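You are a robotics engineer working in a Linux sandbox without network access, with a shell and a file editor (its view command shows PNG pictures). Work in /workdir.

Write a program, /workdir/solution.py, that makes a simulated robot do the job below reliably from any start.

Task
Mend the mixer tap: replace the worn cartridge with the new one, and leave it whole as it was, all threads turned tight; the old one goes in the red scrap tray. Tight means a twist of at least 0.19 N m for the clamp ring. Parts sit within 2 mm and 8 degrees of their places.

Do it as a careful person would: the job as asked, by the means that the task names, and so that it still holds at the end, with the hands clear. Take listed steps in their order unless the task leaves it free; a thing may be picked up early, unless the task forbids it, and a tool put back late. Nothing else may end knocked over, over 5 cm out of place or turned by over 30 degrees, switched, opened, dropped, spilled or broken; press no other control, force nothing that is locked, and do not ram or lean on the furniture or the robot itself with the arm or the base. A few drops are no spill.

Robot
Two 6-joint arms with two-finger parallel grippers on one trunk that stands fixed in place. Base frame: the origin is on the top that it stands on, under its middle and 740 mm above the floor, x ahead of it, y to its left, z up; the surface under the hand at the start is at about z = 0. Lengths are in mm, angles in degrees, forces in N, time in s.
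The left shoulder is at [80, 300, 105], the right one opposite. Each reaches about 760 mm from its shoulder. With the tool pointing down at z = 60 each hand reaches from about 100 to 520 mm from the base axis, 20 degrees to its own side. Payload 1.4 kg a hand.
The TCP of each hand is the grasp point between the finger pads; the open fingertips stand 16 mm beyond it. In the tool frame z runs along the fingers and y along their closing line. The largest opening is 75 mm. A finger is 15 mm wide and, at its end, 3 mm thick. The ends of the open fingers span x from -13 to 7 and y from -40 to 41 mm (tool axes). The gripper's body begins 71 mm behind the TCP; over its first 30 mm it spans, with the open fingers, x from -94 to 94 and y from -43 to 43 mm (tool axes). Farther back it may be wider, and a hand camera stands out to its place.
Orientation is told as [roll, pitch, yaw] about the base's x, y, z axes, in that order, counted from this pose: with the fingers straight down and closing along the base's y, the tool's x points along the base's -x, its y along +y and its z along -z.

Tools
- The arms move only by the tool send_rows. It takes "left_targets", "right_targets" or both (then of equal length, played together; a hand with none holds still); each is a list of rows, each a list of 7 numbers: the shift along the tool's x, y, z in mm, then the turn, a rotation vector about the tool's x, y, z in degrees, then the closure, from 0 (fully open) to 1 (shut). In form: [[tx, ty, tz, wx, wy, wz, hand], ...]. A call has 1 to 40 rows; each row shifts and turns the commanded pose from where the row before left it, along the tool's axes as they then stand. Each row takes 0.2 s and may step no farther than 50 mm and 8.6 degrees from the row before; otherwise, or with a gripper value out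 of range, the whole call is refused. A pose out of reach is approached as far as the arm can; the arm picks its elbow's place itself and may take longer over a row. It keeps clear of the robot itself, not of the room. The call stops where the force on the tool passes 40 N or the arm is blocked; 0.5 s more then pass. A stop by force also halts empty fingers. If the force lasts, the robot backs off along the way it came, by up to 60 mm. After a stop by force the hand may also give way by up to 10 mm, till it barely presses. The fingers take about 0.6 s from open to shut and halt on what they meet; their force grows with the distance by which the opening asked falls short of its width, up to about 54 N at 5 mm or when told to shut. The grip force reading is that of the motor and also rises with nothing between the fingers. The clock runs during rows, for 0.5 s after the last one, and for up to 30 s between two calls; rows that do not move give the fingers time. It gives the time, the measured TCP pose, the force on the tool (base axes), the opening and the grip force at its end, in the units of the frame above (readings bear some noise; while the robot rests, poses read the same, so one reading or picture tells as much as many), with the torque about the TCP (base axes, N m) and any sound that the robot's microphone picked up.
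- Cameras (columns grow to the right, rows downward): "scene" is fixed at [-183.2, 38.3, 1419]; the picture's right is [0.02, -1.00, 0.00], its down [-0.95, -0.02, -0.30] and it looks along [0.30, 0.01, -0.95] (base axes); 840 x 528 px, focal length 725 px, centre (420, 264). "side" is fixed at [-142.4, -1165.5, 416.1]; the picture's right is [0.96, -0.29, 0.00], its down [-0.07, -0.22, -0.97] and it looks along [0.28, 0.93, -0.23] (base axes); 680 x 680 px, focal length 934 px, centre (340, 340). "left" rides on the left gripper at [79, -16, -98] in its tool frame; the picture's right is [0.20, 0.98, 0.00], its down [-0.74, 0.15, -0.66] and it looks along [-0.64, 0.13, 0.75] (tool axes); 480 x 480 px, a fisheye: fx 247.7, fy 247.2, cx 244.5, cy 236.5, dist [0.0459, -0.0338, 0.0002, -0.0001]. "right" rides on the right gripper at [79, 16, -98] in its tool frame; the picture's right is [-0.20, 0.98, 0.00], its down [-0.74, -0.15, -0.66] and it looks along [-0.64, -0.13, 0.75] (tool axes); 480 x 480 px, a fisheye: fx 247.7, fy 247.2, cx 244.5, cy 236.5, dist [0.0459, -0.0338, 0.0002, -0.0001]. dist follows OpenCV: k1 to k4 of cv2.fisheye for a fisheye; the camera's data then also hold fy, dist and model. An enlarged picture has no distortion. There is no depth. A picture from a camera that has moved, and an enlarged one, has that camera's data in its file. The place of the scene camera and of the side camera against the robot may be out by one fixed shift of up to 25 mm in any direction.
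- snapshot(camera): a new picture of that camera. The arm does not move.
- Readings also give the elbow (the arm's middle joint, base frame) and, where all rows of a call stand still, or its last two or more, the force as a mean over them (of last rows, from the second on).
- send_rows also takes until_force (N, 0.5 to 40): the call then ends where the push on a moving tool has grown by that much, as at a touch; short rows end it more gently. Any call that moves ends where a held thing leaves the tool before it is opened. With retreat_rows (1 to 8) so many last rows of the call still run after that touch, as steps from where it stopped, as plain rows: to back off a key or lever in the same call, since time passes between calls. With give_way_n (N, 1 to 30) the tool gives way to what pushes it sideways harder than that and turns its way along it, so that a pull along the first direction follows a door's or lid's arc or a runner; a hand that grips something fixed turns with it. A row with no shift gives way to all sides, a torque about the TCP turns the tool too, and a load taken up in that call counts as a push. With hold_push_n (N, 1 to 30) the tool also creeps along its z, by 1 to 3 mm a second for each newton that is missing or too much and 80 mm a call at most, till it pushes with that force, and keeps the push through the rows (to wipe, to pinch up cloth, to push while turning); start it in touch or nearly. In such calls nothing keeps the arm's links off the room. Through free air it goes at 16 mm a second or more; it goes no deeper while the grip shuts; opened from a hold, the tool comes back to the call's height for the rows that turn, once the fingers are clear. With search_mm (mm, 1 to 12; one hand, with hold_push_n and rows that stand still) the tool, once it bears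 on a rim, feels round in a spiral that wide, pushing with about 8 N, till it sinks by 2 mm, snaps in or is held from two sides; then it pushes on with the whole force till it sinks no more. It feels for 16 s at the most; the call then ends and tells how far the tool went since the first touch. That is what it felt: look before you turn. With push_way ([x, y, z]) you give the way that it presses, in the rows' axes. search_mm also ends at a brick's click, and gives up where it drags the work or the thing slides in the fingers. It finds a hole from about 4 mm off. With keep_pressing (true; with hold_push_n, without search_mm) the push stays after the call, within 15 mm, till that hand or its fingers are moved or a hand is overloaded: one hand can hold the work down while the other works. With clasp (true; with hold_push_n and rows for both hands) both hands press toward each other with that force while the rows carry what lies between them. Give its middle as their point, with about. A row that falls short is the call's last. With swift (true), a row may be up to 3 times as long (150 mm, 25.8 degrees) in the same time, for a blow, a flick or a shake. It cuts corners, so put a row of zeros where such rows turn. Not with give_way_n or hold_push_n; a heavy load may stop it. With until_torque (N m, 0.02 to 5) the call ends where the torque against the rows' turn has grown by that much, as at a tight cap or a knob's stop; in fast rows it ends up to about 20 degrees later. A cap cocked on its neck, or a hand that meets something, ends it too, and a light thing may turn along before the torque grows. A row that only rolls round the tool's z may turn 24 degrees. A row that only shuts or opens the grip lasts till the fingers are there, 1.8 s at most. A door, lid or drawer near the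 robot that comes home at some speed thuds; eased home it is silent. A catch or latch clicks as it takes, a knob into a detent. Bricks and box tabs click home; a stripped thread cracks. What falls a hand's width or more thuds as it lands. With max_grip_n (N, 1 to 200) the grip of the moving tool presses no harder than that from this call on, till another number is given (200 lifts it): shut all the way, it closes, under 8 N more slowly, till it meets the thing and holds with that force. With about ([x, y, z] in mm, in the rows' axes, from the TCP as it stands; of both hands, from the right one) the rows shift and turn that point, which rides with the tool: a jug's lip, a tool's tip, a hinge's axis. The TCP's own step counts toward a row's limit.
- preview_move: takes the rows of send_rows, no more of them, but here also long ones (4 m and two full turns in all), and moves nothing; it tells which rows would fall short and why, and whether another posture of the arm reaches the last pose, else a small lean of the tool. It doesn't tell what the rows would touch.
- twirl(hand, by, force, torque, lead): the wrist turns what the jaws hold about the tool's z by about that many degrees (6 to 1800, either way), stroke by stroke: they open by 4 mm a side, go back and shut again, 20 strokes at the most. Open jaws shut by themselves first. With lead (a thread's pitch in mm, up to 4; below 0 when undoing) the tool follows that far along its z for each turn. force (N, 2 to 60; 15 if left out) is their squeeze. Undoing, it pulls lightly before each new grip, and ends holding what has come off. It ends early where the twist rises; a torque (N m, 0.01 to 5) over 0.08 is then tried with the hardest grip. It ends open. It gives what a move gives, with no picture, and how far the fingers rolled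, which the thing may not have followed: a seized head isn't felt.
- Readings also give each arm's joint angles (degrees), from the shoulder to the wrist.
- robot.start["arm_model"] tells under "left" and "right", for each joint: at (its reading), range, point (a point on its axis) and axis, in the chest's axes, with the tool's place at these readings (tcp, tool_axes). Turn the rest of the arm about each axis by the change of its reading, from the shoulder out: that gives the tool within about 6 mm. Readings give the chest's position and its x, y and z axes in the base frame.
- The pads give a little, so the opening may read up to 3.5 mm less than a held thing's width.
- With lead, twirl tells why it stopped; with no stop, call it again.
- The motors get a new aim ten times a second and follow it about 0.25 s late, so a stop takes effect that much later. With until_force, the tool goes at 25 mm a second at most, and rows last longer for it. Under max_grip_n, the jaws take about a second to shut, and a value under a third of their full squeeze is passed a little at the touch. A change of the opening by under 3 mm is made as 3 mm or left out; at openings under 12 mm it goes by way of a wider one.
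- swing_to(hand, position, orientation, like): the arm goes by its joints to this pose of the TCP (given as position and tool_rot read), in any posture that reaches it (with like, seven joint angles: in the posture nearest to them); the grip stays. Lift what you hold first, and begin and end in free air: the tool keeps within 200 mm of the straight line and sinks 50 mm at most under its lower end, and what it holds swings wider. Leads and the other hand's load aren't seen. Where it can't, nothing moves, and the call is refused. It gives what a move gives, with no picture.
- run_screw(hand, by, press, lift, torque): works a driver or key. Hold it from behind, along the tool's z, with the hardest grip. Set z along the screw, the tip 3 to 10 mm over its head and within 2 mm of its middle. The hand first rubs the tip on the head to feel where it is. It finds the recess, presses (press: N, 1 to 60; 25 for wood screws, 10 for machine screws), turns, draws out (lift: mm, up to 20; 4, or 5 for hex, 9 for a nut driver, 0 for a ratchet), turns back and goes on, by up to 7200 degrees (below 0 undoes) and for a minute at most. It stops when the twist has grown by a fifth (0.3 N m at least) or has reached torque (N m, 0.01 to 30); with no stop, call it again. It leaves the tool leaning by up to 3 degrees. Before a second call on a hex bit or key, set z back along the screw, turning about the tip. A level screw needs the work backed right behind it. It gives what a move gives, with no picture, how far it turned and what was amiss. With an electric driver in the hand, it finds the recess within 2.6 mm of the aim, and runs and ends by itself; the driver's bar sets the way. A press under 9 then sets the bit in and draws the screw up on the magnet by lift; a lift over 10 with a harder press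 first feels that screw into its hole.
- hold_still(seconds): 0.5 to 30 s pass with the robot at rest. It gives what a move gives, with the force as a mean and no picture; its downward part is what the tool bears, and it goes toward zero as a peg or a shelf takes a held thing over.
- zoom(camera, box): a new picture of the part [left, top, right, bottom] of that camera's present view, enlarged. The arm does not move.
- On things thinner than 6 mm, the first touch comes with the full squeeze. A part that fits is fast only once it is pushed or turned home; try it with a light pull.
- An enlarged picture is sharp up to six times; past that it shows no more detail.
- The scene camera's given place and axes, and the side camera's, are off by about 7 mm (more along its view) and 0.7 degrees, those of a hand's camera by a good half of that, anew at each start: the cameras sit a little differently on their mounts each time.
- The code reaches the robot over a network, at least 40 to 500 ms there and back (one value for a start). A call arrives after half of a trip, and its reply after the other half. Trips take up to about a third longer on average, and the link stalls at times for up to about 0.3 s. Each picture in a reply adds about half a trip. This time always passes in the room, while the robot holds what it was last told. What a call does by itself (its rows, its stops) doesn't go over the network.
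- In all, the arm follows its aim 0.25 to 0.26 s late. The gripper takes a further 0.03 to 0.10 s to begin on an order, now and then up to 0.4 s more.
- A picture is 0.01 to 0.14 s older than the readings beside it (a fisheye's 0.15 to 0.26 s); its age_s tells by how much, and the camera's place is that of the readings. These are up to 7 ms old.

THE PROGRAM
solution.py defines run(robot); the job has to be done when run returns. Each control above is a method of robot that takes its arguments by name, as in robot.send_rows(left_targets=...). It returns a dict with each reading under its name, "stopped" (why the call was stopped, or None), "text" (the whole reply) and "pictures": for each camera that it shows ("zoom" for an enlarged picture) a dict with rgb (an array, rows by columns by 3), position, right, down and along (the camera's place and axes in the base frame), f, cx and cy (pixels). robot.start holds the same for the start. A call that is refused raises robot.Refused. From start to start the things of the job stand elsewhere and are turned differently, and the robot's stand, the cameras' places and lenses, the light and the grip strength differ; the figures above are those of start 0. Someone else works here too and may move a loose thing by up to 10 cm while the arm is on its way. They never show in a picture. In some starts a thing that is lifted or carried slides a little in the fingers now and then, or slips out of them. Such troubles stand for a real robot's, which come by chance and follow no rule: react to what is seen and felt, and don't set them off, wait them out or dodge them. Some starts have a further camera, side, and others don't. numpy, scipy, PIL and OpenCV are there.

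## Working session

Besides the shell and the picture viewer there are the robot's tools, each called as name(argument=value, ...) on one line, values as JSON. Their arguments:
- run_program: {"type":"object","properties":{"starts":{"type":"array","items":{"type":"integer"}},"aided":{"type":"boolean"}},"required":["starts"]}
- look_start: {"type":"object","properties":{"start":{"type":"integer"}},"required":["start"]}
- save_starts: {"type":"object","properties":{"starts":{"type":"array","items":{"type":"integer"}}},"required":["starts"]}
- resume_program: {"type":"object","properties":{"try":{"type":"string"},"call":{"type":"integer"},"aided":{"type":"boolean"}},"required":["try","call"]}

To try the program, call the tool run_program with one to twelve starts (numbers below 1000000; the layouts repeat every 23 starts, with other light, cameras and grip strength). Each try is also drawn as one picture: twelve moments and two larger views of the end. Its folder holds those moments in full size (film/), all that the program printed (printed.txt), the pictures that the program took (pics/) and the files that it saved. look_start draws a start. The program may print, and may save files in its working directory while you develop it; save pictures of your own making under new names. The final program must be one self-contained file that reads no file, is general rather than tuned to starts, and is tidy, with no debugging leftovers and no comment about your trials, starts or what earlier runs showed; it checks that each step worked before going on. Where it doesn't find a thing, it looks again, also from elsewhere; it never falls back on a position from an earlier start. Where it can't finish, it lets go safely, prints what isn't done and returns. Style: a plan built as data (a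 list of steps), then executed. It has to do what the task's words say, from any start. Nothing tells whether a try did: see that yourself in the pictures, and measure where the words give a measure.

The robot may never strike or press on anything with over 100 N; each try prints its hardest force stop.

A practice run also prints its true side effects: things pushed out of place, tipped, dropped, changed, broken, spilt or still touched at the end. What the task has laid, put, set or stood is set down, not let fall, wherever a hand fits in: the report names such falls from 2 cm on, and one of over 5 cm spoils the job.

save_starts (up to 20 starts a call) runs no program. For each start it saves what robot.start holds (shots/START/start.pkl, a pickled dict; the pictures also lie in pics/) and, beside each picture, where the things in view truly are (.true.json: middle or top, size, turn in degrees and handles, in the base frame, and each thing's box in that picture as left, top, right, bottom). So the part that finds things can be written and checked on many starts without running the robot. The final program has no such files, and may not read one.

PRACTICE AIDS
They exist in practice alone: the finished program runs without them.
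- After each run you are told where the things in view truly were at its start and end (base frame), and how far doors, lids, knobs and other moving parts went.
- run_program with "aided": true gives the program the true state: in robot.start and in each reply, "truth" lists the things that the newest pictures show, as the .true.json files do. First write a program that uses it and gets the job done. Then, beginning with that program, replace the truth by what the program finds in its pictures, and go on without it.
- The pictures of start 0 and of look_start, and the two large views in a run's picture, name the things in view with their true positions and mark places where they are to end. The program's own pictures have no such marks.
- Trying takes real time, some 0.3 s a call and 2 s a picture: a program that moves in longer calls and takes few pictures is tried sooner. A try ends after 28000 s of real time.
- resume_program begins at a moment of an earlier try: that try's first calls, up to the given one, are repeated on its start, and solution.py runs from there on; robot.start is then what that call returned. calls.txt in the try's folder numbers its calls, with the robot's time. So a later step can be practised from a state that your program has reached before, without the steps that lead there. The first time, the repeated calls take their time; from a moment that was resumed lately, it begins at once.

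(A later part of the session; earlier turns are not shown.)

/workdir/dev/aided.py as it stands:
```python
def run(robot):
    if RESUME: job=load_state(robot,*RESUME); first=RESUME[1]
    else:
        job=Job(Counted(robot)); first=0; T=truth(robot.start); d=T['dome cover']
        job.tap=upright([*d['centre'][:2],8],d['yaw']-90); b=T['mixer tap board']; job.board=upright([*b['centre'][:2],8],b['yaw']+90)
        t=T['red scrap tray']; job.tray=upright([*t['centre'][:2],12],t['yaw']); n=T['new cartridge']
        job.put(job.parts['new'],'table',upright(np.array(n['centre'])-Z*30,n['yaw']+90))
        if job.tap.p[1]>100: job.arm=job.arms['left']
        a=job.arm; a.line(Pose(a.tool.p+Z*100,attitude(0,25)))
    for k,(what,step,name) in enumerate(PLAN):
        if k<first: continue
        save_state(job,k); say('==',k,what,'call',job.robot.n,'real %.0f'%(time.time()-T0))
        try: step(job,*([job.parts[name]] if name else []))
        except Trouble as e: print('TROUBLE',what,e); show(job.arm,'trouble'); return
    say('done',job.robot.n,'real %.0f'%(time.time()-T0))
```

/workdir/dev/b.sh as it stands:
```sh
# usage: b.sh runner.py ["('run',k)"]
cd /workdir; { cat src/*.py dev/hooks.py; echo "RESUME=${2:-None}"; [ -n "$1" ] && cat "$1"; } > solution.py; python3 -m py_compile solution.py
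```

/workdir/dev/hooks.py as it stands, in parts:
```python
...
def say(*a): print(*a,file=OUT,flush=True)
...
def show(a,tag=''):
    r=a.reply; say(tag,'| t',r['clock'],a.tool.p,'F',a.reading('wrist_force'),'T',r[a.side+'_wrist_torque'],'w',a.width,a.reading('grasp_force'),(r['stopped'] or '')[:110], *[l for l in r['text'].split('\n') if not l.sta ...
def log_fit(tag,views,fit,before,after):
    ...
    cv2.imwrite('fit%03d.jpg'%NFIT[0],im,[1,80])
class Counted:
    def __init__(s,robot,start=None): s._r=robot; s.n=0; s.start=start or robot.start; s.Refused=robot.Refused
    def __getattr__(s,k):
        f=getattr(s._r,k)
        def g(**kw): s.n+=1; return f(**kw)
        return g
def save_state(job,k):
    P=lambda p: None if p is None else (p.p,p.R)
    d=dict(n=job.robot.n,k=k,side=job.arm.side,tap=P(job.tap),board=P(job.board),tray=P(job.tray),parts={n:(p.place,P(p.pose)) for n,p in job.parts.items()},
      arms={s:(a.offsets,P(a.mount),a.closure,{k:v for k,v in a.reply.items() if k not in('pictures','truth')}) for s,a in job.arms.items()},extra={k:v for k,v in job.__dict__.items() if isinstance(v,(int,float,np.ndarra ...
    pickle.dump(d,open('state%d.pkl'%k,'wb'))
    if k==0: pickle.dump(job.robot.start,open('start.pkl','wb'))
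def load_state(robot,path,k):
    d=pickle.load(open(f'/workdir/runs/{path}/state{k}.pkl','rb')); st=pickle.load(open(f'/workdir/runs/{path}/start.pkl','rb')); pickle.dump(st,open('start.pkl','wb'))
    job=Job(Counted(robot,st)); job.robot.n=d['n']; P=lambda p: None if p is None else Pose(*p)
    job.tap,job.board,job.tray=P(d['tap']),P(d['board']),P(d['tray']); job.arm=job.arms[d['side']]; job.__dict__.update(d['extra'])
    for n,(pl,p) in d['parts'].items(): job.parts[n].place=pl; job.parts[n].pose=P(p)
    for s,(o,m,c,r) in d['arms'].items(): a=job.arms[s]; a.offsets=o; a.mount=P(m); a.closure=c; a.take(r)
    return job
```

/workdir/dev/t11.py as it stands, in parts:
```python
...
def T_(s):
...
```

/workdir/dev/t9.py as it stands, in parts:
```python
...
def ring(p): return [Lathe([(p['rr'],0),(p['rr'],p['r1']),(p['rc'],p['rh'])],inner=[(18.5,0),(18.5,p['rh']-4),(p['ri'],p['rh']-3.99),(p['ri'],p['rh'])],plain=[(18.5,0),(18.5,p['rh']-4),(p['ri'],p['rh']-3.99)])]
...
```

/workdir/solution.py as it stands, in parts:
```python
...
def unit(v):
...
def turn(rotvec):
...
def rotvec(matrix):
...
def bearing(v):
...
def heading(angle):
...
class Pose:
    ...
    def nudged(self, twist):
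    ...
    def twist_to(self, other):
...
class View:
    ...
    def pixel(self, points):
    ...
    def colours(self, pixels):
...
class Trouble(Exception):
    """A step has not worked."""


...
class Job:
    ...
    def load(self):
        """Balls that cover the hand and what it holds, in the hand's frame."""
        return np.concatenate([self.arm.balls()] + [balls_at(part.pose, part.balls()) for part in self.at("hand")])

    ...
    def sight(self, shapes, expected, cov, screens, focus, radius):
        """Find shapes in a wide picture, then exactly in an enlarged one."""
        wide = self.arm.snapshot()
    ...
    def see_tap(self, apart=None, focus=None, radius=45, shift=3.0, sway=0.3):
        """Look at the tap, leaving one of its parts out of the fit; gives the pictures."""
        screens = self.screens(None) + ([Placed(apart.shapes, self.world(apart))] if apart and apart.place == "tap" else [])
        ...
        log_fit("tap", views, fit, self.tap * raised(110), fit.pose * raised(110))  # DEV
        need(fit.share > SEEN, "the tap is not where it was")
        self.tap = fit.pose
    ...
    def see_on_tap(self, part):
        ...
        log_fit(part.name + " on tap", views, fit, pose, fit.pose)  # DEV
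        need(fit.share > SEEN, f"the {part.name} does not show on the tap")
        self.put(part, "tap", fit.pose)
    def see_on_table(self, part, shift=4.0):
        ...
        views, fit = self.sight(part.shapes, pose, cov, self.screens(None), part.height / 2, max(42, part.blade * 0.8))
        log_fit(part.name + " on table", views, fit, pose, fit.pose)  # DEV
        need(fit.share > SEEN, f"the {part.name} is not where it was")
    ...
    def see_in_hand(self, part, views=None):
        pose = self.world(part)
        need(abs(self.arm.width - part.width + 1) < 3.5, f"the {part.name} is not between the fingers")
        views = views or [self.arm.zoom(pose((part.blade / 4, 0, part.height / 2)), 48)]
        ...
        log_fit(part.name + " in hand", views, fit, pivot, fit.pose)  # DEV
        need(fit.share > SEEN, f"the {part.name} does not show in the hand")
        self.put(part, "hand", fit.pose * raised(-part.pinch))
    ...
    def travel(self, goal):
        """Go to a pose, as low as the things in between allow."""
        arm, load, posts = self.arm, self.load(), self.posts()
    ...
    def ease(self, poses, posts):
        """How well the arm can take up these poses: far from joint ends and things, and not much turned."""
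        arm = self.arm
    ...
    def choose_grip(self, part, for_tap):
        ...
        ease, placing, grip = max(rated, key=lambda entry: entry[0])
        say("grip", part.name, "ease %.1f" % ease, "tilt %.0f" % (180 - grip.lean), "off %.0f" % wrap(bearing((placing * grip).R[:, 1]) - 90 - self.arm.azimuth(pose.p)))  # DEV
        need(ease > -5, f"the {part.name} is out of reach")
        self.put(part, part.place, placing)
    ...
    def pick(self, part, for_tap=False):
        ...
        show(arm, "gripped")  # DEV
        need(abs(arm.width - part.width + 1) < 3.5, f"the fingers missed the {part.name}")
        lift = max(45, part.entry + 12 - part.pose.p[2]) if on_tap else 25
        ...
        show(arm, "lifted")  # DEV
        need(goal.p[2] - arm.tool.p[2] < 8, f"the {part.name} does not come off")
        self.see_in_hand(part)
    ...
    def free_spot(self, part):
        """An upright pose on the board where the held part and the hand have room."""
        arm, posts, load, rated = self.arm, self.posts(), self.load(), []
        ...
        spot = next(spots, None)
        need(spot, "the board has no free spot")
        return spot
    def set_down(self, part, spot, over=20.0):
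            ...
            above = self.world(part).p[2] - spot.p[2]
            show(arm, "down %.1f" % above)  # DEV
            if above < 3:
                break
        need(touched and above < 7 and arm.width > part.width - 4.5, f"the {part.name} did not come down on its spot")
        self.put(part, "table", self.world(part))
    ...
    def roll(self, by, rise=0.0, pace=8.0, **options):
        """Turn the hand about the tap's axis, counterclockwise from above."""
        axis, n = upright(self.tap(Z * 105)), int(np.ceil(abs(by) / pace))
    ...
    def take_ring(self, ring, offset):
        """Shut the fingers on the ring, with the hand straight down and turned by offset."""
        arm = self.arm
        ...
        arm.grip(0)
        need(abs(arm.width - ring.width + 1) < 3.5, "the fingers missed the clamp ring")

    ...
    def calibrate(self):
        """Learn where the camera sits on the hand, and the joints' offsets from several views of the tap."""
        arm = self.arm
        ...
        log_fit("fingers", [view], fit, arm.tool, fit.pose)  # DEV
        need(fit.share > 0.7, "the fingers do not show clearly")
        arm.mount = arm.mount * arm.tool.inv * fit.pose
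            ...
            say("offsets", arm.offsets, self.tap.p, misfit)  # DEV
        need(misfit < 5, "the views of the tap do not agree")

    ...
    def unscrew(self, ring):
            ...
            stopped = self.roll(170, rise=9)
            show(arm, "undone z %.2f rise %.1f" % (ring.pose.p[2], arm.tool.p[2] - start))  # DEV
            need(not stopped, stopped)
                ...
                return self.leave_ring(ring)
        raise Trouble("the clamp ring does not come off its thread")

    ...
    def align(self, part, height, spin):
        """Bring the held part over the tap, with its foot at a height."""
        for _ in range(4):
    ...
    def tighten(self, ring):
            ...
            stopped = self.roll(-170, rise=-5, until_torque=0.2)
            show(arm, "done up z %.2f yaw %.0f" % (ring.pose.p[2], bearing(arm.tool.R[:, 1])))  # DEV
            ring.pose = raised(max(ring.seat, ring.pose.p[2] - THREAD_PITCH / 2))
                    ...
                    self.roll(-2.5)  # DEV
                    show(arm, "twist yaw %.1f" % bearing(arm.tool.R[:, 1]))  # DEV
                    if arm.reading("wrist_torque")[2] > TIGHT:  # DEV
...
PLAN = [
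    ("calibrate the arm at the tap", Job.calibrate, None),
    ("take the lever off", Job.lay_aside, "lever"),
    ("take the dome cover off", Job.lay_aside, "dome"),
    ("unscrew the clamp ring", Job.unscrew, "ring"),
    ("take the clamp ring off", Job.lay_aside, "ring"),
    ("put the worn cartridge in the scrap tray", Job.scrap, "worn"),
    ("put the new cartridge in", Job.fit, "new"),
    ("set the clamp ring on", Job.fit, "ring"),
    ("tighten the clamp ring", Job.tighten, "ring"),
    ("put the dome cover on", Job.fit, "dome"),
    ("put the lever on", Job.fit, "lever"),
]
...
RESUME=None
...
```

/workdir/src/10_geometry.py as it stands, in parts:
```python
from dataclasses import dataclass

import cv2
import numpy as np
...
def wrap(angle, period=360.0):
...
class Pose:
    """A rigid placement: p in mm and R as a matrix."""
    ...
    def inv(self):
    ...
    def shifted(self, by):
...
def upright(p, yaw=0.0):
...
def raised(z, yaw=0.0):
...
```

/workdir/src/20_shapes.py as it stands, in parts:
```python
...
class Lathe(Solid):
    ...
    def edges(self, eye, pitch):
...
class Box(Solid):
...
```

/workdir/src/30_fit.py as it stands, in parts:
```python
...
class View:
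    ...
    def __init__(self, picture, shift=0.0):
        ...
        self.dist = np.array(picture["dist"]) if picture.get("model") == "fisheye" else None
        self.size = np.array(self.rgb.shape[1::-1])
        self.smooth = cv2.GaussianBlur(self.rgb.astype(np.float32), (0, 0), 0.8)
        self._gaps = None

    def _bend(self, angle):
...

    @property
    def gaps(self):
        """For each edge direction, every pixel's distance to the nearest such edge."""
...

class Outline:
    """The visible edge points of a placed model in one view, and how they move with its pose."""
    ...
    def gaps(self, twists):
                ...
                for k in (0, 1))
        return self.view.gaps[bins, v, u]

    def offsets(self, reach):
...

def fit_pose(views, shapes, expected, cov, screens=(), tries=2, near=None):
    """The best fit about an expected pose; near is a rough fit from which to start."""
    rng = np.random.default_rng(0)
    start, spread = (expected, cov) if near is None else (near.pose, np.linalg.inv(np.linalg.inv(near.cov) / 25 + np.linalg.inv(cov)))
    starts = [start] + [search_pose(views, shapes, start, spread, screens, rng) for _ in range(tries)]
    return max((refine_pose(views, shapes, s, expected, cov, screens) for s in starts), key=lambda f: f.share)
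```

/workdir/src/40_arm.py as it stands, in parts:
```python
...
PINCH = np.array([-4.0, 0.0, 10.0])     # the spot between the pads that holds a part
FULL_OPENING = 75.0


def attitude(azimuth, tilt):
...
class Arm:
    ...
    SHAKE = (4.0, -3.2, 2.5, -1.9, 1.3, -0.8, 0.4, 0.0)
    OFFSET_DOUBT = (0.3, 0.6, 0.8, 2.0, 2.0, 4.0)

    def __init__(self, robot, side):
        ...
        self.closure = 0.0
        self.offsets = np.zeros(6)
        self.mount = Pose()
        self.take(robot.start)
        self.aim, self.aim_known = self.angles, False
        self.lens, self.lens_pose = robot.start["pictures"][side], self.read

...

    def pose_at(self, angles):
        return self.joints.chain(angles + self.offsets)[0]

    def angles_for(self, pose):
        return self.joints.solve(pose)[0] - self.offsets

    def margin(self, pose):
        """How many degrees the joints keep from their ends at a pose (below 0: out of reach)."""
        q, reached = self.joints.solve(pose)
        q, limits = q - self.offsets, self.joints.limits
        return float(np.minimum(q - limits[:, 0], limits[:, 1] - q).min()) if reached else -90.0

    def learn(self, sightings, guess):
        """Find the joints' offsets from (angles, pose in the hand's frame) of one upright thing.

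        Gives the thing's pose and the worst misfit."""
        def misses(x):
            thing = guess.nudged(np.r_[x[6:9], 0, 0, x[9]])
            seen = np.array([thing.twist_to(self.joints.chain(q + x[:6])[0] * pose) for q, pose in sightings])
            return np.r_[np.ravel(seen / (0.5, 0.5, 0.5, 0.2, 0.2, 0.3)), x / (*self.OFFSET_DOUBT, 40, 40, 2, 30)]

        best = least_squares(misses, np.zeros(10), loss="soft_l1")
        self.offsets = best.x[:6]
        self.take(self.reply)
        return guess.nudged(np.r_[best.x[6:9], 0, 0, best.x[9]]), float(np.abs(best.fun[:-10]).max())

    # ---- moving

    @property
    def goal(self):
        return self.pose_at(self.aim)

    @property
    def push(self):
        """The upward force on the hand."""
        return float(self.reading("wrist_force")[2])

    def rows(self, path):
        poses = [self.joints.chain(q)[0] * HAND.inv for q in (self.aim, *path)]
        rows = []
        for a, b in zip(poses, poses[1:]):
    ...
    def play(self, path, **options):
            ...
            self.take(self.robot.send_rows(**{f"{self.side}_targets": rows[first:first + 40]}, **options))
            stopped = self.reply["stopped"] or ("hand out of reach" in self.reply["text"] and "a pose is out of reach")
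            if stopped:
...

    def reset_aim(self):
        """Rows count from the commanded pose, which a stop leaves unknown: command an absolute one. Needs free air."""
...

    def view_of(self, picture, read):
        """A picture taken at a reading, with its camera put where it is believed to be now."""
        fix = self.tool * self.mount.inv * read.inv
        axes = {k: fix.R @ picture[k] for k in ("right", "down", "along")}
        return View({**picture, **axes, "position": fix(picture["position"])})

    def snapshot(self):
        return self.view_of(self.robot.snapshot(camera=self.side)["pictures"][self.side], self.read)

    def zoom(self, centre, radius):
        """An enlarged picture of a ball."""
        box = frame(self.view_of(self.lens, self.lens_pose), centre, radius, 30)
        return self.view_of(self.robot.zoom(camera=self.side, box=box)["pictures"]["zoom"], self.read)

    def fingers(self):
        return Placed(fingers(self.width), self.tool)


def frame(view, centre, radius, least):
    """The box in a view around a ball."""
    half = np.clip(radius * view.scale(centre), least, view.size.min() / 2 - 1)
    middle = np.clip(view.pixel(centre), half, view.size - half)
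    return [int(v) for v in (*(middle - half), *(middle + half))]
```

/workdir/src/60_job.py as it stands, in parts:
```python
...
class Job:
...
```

View /workdir/v/a.jpg

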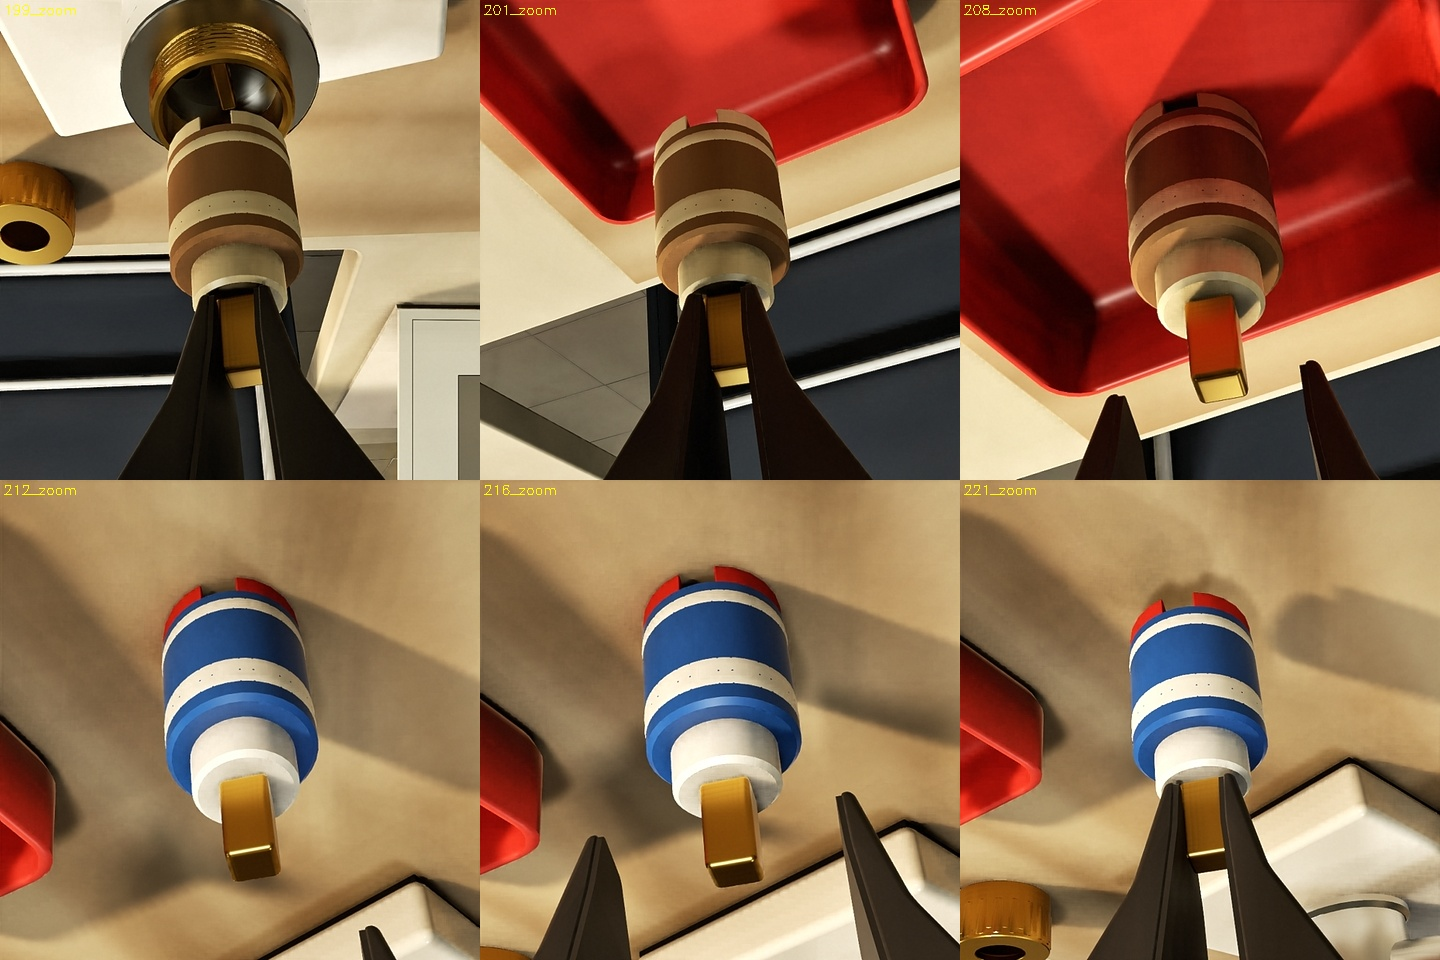

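```bash
cd /workdir
python3 - <<'E'
s=open('src/25_parts.py').read()
s=s[:s.index('ANY_WAY')]+'''TRAY = [Box((110, 90, 28), raised(14), 2.0, creases=False)]
BOARD = [Box((300, 560, BOARD_TOP), raised(BOARD_TOP / 2), 0.5, creases=False)]
ANY_WAY = tuple(range(0, 360, 15))


def fingers(width):
    return [Finger(FINGER, side, width) for side in (1, -1)]


def all_round(pose, step=8.0, span=360):
    return [raised(0, yaw) * pose for yaw in np.arange(0, span, step)]


@dataclass(eq=False)
class Thing:
    name: str
    shapes: list
    radius: float
    height: float
    rests: list          # the poses in which it can rest on a level top
    place: str = "lost"  # "tap", "hand", "table" or "lost"
    pose: Pose = None    # in the frame of its place; of a lost thing, where it was last


@dataclass(eq=False)
class Part(Thing):
    seat: float = 0.0    # height of its foot in the whole tap
    mouth: float = 0.0   # height of its foot where it first meets a close fit
    entry: float = 0.0   # height of its foot where it is clear of the rest of the tap
    pinch: float = 0.0   # where the fingers hold it, above its foot
    width: float = 0.0   # its width there
    facings: tuple = (0,)    # its own bearings along which the fingers may point
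    spins: tuple = ANY_WAY   # turns that leave it as it was
    blade: float = 0.0   # how far it stands out along its x

    def balls(self):
        """Balls (x, y, z, radius) that cover it."""
        stack = [(0, 0, z, self.radius) for z in np.linspace(12, self.height - 12, 3)]
        return np.array(stack + [(x, 0, self.height, 9) for x in np.arange(20, self.blade, 15)])


def tap_parts():
    cartridge = dict(shapes=CARTRIDGE, radius=15, height=60, rests=[Pose()], seat=78, mouth=100, entry=100,
                     pinch=55, width=9, facings=(0, 90, 180, 270), spins=(0, 180))
    parts = {
        "worn": Part("worn cartridge", **cartridge),
        "ring": Part("clamp ring", RING, 22, 26, [Pose()], seat=90.3, mouth=100, entry=138, pinch=14, width=43.5),
        "dome": Part("dome cover", DOME, 26, 33, [Pose()], seat=88.3, mouth=116, entry=138, pinch=14, width=51),
        "lever": Part("lever", LEVER, 15, 26, all_round(Pose()), seat=122, mouth=138, entry=138, pinch=12.5, width=30,
                      facings=(162, 171, 180, 189, 198), spins=(0,), blade=70),
    }
    for part in parts.values():
        part.place, part.pose = "tap", raised(part.seat)
    return {**parts, "new": Part("new cartridge", **cartridge)}


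'''
open('src/25_parts.py','w').write(s)

s=open('src/30_fit.py').read()
s=s.replace('''        self.smooth = cv2.GaussianBlur(self.rgb.astype(np.float32), (0, 0), 0.8)
        self._gaps = None
''','')
s=s.replace('''        self.size = np.array(self.rgb.shape[1::-1])
''','''        self.size = np.array(self.rgb.shape[1::-1])
''')
a=s.index('    @property\n    def gaps(self):'); b=s.index('class Outline')
s=s[:a]+'''    @cached_property
    def smooth(self):
        return cv2.GaussianBlur(self.rgb.astype(np.float32), (0, 0), 0.8)

    @cached_property
    def slopes(self):
        """Every pixel's edge strength and direction."""
        soft = cv2.GaussianBlur(self.smooth, (0, 0), 0.7)
        gx, gy = (cv2.Scharr(soft, cv2.CV_32F, a, 1 - a) / 32 for a in (1, 0))
        xx, yy, xy = (np.einsum("ijk,ijk->ij", a, b) for a, b in ((gx, gx), (gy, gy), (gx, gy)))
        return np.sqrt((xx + yy + np.hypot(xx - yy, 2 * xy)) / 2), np.arctan2(2 * xy, xx - yy) / 2

    @cached_property
    def faint(self):
        """The least edge strength that stands out from the grain."""
        return max(2.5, 2.5 * float(np.percentile(self.slopes[0][self.smooth[..., 1] > 20], 35)))

    @cached_property
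    def gaps(self):
        """For each edge direction, every pixel's distance to the nearest such edge."""
        strength, angle = self.slopes
        dx, dy = ((16 * strength * f(angle)).astype(np.int16) for f in (np.cos, np.sin))
        edge = cv2.Canny(dx, dy, 16 * self.faint, 32 * self.faint, L2gradient=True) > 0
        blank = np.ones((self.BINS, *edge.shape), np.uint8)
        blank[:, edge] = np.abs(wrap(np.degrees(angle[edge]) - 180 * np.arange(self.BINS)[:, None] / self.BINS, 180)) > 18
        return np.array([cv2.distanceTransform(layer, cv2.DIST_L2, 3) for layer in blank])


'''+s[b:]
s=s.replace("        self.view.gaps\n","")
a=s.index('def fit_pose')
s=s[:a]+'''def fit_pose(views, shapes, expected, cov, screens=(), tries=2, near=None):
    """The best fit about an expected pose; near is a rough fit from which to start."""
    rng = np.random.default_rng(0)
    start, spread = expected, cov
    if near:
        start, spread = near.pose, np.linalg.inv(np.linalg.inv(near.cov) / 25 + np.linalg.inv(cov))
    best = refine_pose(views, shapes, start, expected, cov, screens)
    for _ in range(0 if near and best.share > 0.8 else tries):
        fit = refine_pose(views, shapes, search_pose(views, shapes, start, spread, screens, rng), expected, cov, screens)
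        best = max(best, fit, key=lambda f: f.share)
        if best.share > 0.8:
            break
    return best


def sweep(view, shapes, poses, reach, slack, screens):
    """Slide each pose by up to reach in x and y; gives (merit, pose) where its outline lies best on edges."""
    steps = np.arange(-reach, reach + slack, slack)
    twists = np.zeros((len(steps) ** 2, 6))
    twists[:, :2] = np.stack(np.meshgrid(steps, steps), axis=-1).reshape(-1, 2)
    found = []
    for pose in poses:
        outline = Outline(view, shapes, pose, screens, 3 * slack * view.scale(pose.p))
        if len(outline.at) > 20:
            merit = (1 / (1 + (outline.gaps(twists) / max(1.2, slack * outline.scale)) ** 2)).sum(axis=1)
            moved = outline.at.mean(axis=0) + outline.rate.mean(axis=0) @ twists[merit.argmax()]
            middle = outline.points.mean(axis=0)
            found.append((merit.max() / (len(outline.at) + 10), pose.shifted(view.on_level(moved, middle[2]) - view.on_level(outline.at.mean(axis=0), middle[2]))))
    return sorted(found, key=lambda pair: -pair[0])


'''
open('src/30_fit.py','w').write(s)
s=open('src/10_geometry.py').read()
s=s.replace('from dataclasses import dataclass\n','from dataclasses import dataclass\nfrom functools import cached_property\n')
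open('src/10_geometry.py','w').write(s)
E
cat > dev/t17.py <<'E'
from t11 import *
import sys
P=tap_parts(); sh=BODY+[Placed(P[k].shapes,P[k].pose) for k in ('worn','ring','dome','lever')]
I=[]
for s in range(23):
    st=pickle.load(open(f'shots/{s}/start.pkl','rb')); T=T_(s); v=View(st['pictures']['scene']); t0=time.time()
    tap=upright([*T['dome cover']['centre'][:2],8],T['dome cover']['yaw']-90)
    cells=[np.array([x,y,8.]) for x in (200,330,460) for y in range(-390,400,130)]
    F=sweep(v,sh,[r.shifted(c) for c in cells for r in all_round(Pose())],65,4.5,[]); t1=time.time()
    good=[m for m,p in F if np.linalg.norm(p.p-tap.p)<60 and abs(wrap(p.yaw-tap.yaw))<12]; bad=[m for m,p in F if np.linalg.norm(p.p-tap.p)>70]
    f=fit_pose([v],sh,F[0][1],doubt(F[0][1],(5,5,15),.5,5))
    b=T['mixer tap board']; bt=upright([*b['centre'][:2],0],b['yaw']+90)
    c=(f.pose.p if np.linalg.norm(f.pose.p-tap.p)<60 else tap.p)-Z*8
    B=sweep(v,BOARD,[r.shifted(c+[x,y,0]) for x in (-60,0,60) for y in (-90,-30,30,90) for r in all_round(Pose(),2,180)],30,4,[])
    g=max((fit_pose([v],BOARD,p,doubt(p,(5,5,15),.5,1.5)) for m,p in B[:3]),key=lambda f:f.share)
    print(s,'%.1f %.1f'%(t1-t0,time.time()-t1),'good %.2f bad %.2f'%(max(good,default=0),max(bad)),'fit %.2f'%f.share,np.round(f.pose.p-tap.p),'%.0f'%wrap(f.pose.yaw-tap.yaw),'| board %.2f %.2f'%(B[0][0],g.share),np.round(g.pose.p-bt.p),'%.1f'%wrap(g.pose.yaw-bt.yaw,180))
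E
python3 dev/t17.py
```

```text
0 9.6 1.7 good 0.71 bad 0.41 fit 0.77 [-4. 26. -2.] 1 | board 0.59 0.73 [-3. 26.  6.] 0.6
1 9.6 1.4 good 0.65 bad 0.45 fit 0.83 [ 12. -12.  -3.] 0 | board 0.63 0.82 [ 13. -10.   7.] 0.4
2 9.4 1.4 good 0.73 bad 0.49 fit 0.84 [15. -2.  2.] 0 | board 0.59 0.87 [13. -3. 12.] 0.8
3 8.0 1.6 good 0.73 bad 0.50 fit 0.80 [  3. -14.   5.] 0 | board 0.66 0.86 [  3. -11.  21.] -0.7
4 9.5 1.6 good 0.70 bad 0.45 fit 0.80 [ 23.  -9. -10.] 0 | board 0.72 0.86 [18. -6.  3.] 0.3
5 9.4 1.6 good 0.55 bad 0.49 fit 0.70 [ 6. 16. -4.] -1 | board 0.61 0.85 [-1. 12. 13.] 0.1
6 9.6 1.6 good 0.73 bad 0.52 fit 0.83 [  2.  17. -13.] -0 | board 0.70 0.86 [ 0. 20. -1.] -0.1
7 8.3 1.5 good 0.79 bad 0.51 fit 0.93 [-9. 13.  4.] 0 | board 0.71 0.87 [-7. 16. 12.] 0.3
8 9.0 1.6 good 0.70 bad 0.52 fit 0.79 [-14. -18.  -7.] 1 | board 0.74 0.86 [ -9. -22. -16.] 0.3
9 8.8 1.4 good 0.78 bad 0.55 fit 0.91 [  8.   5. -13.] 1 | board 0.66 0.88 [ 9.  3. -1.] -0.4
10 9.7 1.4 good 0.81 bad 0.49 fit 0.89 [ 5.  7. -2.] 0 | board 0.66 0.80 [5. 7. 4.] 0.7
11 9.8 1.6 good 0.55 bad 0.53 fit 0.66 [18. 19.  6.] -0 | board 0.60 0.85 [16. 15. 17.] -0.2
12 10.6 1.6 good 0.76 bad 0.56 fit 0.84 [-2. -2.  1.] 0 | board 0.71 0.75 [-2. -1.  1.] 0.7
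13 8.3 1.5 good 0.64 bad 0.48 fit 0.83 [-15.  -7.  -8.] 0 | board 0.67 0.80 [-16.  -1.   7.] -0.4
14 8.9 1.5 good 0.65 bad 0.44 fit 0.81 [-8.  6. -1.] 1 | board 0.54 0.76 [-9.  9.  2.] 0.3
15 9.2 1.6 good 0.79 bad 0.51 fit 0.79 [-17.  -6. -14.] 0 | board 0.76 0.86 [-17.  -5. -14.] 1.1
16 9.7 1.6 good 0.77 bad 0.64 fit 0.80 [ 24. -25.   2.] -1 | board 0.60 0.80 [ 19. -31.  24.] -0.9
17 8.6 1.6 good 0.74 bad 0.58 fit 0.81 [ 13. -16.  -2.] -0 | board 0.62 0.79 [ 11. -15.   8.] -0.6
18 9.3 1.5 good 0.69 bad 0.42 fit 0.82 [ 5.  9. -7.] 0 | board 0.58 0.78 [ 0. 15.  7.] 0.3
19 8.9 1.4 good 0.71 bad 0.46 fit 0.85 [-4. 15.  2.] 0 | board 0.61 0.84 [-7. 22. 11.] 0.5
20 9.1 1.5 good 0.67 bad 0.49 fit 0.73 [ 3. 25. -8.] 1 | board 0.66 0.88 [-0. 25. -1.] -0.4
21 9.5 1.6 good 0.80 bad 0.47 fit 0.82 [11. -2. -2.] -0 | board 0.64 0.74 [12.  9. -1.] -0.0
22 9.3 1.7 good 0.75 bad 0.59 fit 0.78 [ -8.   7. -19.] 0 | board 0.72 0.83 [ -8.   9. -15.] -0.4
```

```bash
cd /workdir && python3 - <<'E'
s=open('src/40_arm.py').read()
s=s.replace('''        self.offsets = np.zeros(6)
''','''        self.offsets, self.drift = np.zeros(6), np.zeros(3)
''').replace('''        self.aim, self.aim_known = self.angles, False
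        self.lens''','''        self.home, self.aim, self.aim_known = self.angles, self.angles, False
        self.lens''')
a=s.index('    def pose_at(self'); b=s.index('    # ---- moving')
s=s[:a]+'''    def pose_at(self, angles):
        return self.joints.chain(angles + self.offsets)[0].shifted(self.drift)

    def solve(self, pose):
        """The joint readings at a pose, and by how many degrees they keep from their ends (below 0: out of reach)."""
        q, reached = self.joints.solve(pose.shifted(-self.drift))
        q, limits = q - self.offsets, self.joints.limits
        return q, float(np.minimum(q - limits[:, 0], limits[:, 1] - q).min()) if reached else -90.0

    def angles_for(self, pose):
        return self.solve(pose)[0]

    def margin(self, pose):
        return self.solve(pose)[1]

    def lifted(self, pose, level):
        """The pose raised to a level, and leant outward as far as the wrist needs there."""
        axis = np.cross(heading(self.azimuth(pose.p)), Z)
        poses = (pose.nudged(np.r_[0, 0, level - pose.p[2], axis * lean]) for lean in range(0, 60, 3))
        return next((p for p in poses if self.margin(p) > 2), pose)

    def learn(self, sightings, guess):
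        """Find the joints' offsets from (angles, pose in the hand's frame) of one upright thing of known height.

        Gives the thing's pose and the worst misfit."""
        def drift(x):
            return self.joints.chain(self.home)[0].p - self.joints.chain(self.home + x[:6])[0].p + Z * x[8]

        def thing(x):
            return guess.nudged(np.r_[x[6:8], 0, 0, 0, x[9]])

        def misses(x):
            target = thing(x).shifted(-drift(x))
            seen = np.array([target.twist_to(self.joints.chain(q + x[:6])[0] * pose) for q, pose in sightings])
            return np.r_[np.ravel(seen / (0.5, 0.5, 0.5, 0.2, 0.2, 0.3)), x / (*self.OFFSET_DOUBT, 40, 40, 3, 30)]

        best = least_squares(misses, np.zeros(10), loss="soft_l1")
        self.offsets, self.drift = best.x[:6], drift(best.x)
        self.take(self.reply)
        return thing(best.x), float(np.abs(best.fun[:-10]).max())

'''+s[b:]
s=s.replace("OFFSET_DOUBT = (0.3, 0.6, 0.8, 2.0, 2.0, 4.0)","OFFSET_DOUBT = (0.4, 0.6, 0.8, 3.0, 3.0, 4.0)")
s=s.replace('''    @property
    def push(self):
        """The upward force on the hand."""
        return float(self.reading("wrist_force")[2])

''','')
s=s.replace('''    def reset_aim(self):''','''    def reaches(self, *poses):
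        """Whether the arm can take up these poses without meeting the robot itself."""
        tcps = [self.joints.chain(q)[0] * HAND.inv for q in (self.aim, *map(self.angles_for, poses))]
        steps = [a.inv * b for a, b in zip(tcps, tcps[1:])]
        rows = [[float(v) for v in (*step.p, *rotvec(step.R), self.closure)] for step in steps]
        return "fall short" not in self.robot.preview_move(**{f"{self.side}_targets": rows})["text"]

    def reset_aim(self):''')
a=s.index('    def view_of('); 
s=s[:a]+'''    def view_of(self, picture, read):
        """A picture taken at a reading, with its camera put where it is believed to be now."""
        fix = self.tool * self.mount.inv * read.inv
        axes = {k: fix.R @ picture[k] for k in ("right", "down", "along")}
        return View({**picture, **axes, "position": fix(picture["position"])})

    def snapshot(self):
        self.take(self.robot.snapshot(camera=self.side))
        return self.view_of(self.reply["pictures"][self.side], self.read)

    def zoom(self, centre, radius):
        """An enlarged picture of a ball."""
        box = frame(self.view_of(self.lens, self.lens_pose), centre, radius)
        self.take(self.robot.zoom(camera=self.side, box=box))
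        return self.view_of(self.reply["pictures"]["zoom"], self.read)

    def fingers(self):
        return Placed(fingers(self.width), self.tool)


class Overhead:
    """The fixed camera over the table; shift is by how much its given place is out."""

    def __init__(self, robot):
        self.robot, self.shift = robot, np.zeros(3)

    def zoom(self, centre, radius):
        whole = View(self.robot.start["pictures"]["scene"], self.shift)
        if 2 * radius * whole.scale(centre) > 0.8 * whole.size.min():
            return View(self.robot.snapshot(camera="scene")["pictures"]["scene"], self.shift)
        return View(self.robot.zoom(camera="scene", box=frame(whole, centre, radius))["pictures"]["zoom"], self.shift)


def frame(view, centre, radius):
    """The box in a view around a ball."""
    half = np.clip(radius * view.scale(centre), view.size.min() / 14, view.size.min() / 2 - 1)
    middle = np.clip(view.pixel(centre), half, view.size - half)
    return [int(v) for v in (*(middle - half), *(middle + half))]


'''
open('src/40_arm.py','w').write(s)
E
cat > src/50_bench.py <<'E'
# ---------------------------------------------------------------- what is where

class Trouble(Exception):
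    """A step has not worked."""


def need(condition, trouble):
    if not condition:
        raise Trouble(trouble)


def balls_at(pose, balls):
    return np.c_[pose(balls[:, :3]), balls[:, 3]]


def room(balls, posts):
    """The gap between each ball (x, y, z, radius) and each upright post (x, y, radius, top)."""
    beside = np.linalg.norm(balls[:, None, :2] - posts[:, :2], axis=-1) - posts[:, 2]
    above = balls[:, None, 2] - posts[:, 3]
    return np.where((beside > 0) & (above > 0), np.hypot(beside, above), np.maximum(beside, above)) - balls[:, None, 3]


def posts_on(pose, *posts):
    return [(*pose((x, y, 0))[:2], r, pose.p[2] + top) for x, y, r, top in posts]


class Bench:
    """The arms and the things of the job, as last seen."""

    def __init__(self, robot):
        self.robot = robot
        self.arms = {side: Arm(robot, side) for side in ("left", "right")}
        self.arm = self.arms["right"]
        self.overhead = Overhead(robot)
        self.parts = tap_parts()
        self.body = Thing("tap", BODY, 90, 150, all_round(Pose()))
        self.tray = Thing("scrap tray", TRAY, 65, 28, all_round(Pose(), span=180), colour=RED)
        self.board = Thing("board", BOARD, 310, BOARD_TOP, all_round(Pose(), step=2, span=180))

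    @property
    def tap(self):
        return self.body.pose

    def at(self, *places):
        return [part for part in self.parts.values() if part.place in places]

    def frame_of(self, place):
        return {"tap": self.tap, "hand": self.arm.tool}.get(place, Pose())

    def world(self, thing):
        return self.frame_of(thing.place) * thing.pose

    def put(self, thing, place, pose):
        thing.place, thing.pose = place, self.frame_of(place).inv * pose

    def lose(self, thing, trouble):
        self.put(thing, "lost", self.world(thing))
        raise Trouble(trouble)

    def tap_shapes(self, apart=None):
        return BODY + [Placed(part.shapes, part.pose) for part in self.at("tap") if part is not apart]

    def shapes_of(self, thing):
        return self.tap_shapes() if thing is self.body else thing.shapes

    def tap_top(self):
        return max([100.0] + [part.pose.p[2] + part.height for part in self.at("tap")])

    def floor(self, point, thing):
        """The height of what a thing rests on at a point."""
        if thing is self.body or thing is self.board:
            return BOARD_TOP if thing is self.body else 0.0
        for under, half, top in ((self.tray, (55, 45), 4), (self.body, (62, 75), 24.3), (self.board, (150, 280), BOARD_TOP)):
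            if under is not thing and under.place == "table" and (np.abs(under.pose.inv(point)[:2]) < half).all():
                return under.pose.p[2] + top
        return 0.0

    def posts(self, *apart):
        """Upright posts that cover what stands on the table, apart from some things."""
        posts = [(0, 0, 60, 900), (*self.arm.joints.foot[:2], 45, 200)]
        for other in self.arms.values():
            if other is not self.arm:
                foot = other.joints.foot
                posts += [(*(foot + (other.tool.p - foot) * k)[:2], 90, 400) for k in (0, 0.4, 0.8, 1.1)]
        spout = 156 if self.parts["lever"].place == "tap" else 80
        fixtures = {
            self.body: [(0, 0, 27, self.tap_top()), (35, 0, 14, spout), (60, 0, 14, spout), (85, 0, 14, 80),
                        (108, 0, 14, 80), *[(x, y, 36, 25) for x in (-36, 0, 36) for y in (-49, 0, 49)]],
            self.board: [(95, 170, 10, 24), (-95, -170, 10, 24)],
            self.tray: [(x, y, 34, 28) for x in (-31, 0, 31) for y in (-21, 21)]}
        for thing, cover in fixtures.items():
            if thing.place == "table" and thing not in apart:
                posts += posts_on(thing.pose, *cover)
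        for part in self.at("table"):
            if part not in apart and part.pose.lean < 10:
                blade = [(x, 0, 9, part.height + 8) for x in np.arange(20, part.blade, 15)]
                posts += posts_on(part.pose, (0, 0, part.radius, part.height), *blade)
            elif part not in apart:
                posts += [(x, y, r, z + r) for x, y, z, r in balls_at(part.pose, part.balls())]
        return np.array(posts)

    def load(self):
        """Balls that cover the hand and what it holds, in the hand's frame."""
        return np.concatenate([self.arm.balls()] + [balls_at(part.pose, part.balls()) for part in self.at("hand")])

    # ---- moving about

    def travel(self, goal):
        """Go to a pose, as low as the things in between allow."""
        arm, load = self.arm, self.load()
        posts = np.r_[self.posts(), [(0, 0, 2000, BOARD_TOP)]]
        need(arm.margin(goal) > 0, "a pose is out of reach")

        def path_at(level):
            up, down = ([arm.lifted(pose, z) for z in np.arange(level, pose.p[2], -60)] for pose in (arm.goal, goal))
            return arm.swing([arm.angles_for(pose) for pose in (*up[::-1], *down, goal)])

        def spare(path):
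            fine = [a + (b - a) * k / 2 for a, b in zip(path, path[1:]) for k in (1, 2)]
            return min((room(balls_at(arm.pose_at(q), load), posts) - wanted).min() for q in fine)

        for _ in range(3):
            if not arm.aim_known:
                arm.reset_aim()
            wanted = np.minimum(*(room(balls_at(pose, load), posts) - 3 for pose in (arm.goal, goal))).clip(max=18)
            rated = []
            for level in range(0, 280, 30):
                path = path_at(level)
                rated.append((spare(path), path))
                if rated[-1][0] >= 0:
                    break
            path = max(rated, key=lambda pair: pair[0])[1]
            say("travel", goal.p, len(path), "level", level, "spare %.0f" % max(r[0] for r in rated))  # DEV
            stopped = arm.play(path + arm.shaken(goal))
            if stopped != OUT_OF_REACH:
                break
        need(not stopped, stopped)

    def go(self, goal, **options):
        stopped = self.arm.line(goal, **options)
        need(not stopped, stopped)

    def stow(self, azimuth=85):
        """Raise the arm and turn it outward, out of the overhead camera's way."""
        arm = self.arm
        azimuth *= np.sign(arm.joints.foot[1])
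        if abs(arm.azimuth(arm.tool.p) - azimuth) > 5:
            for way in (arm.azimuth(arm.tool.p), azimuth):
                self.travel(Pose(arm.joints.foot + heading(way) * 300 + Z * 310, attitude(way, 50)))


E
cat > src/55_look.py <<'E'
# ---------------------------------------------------------------- finding things

SEEN = 0.55     # share of a model's edges that must show where it is expected
FOUND = 0.62    # and where it is searched for
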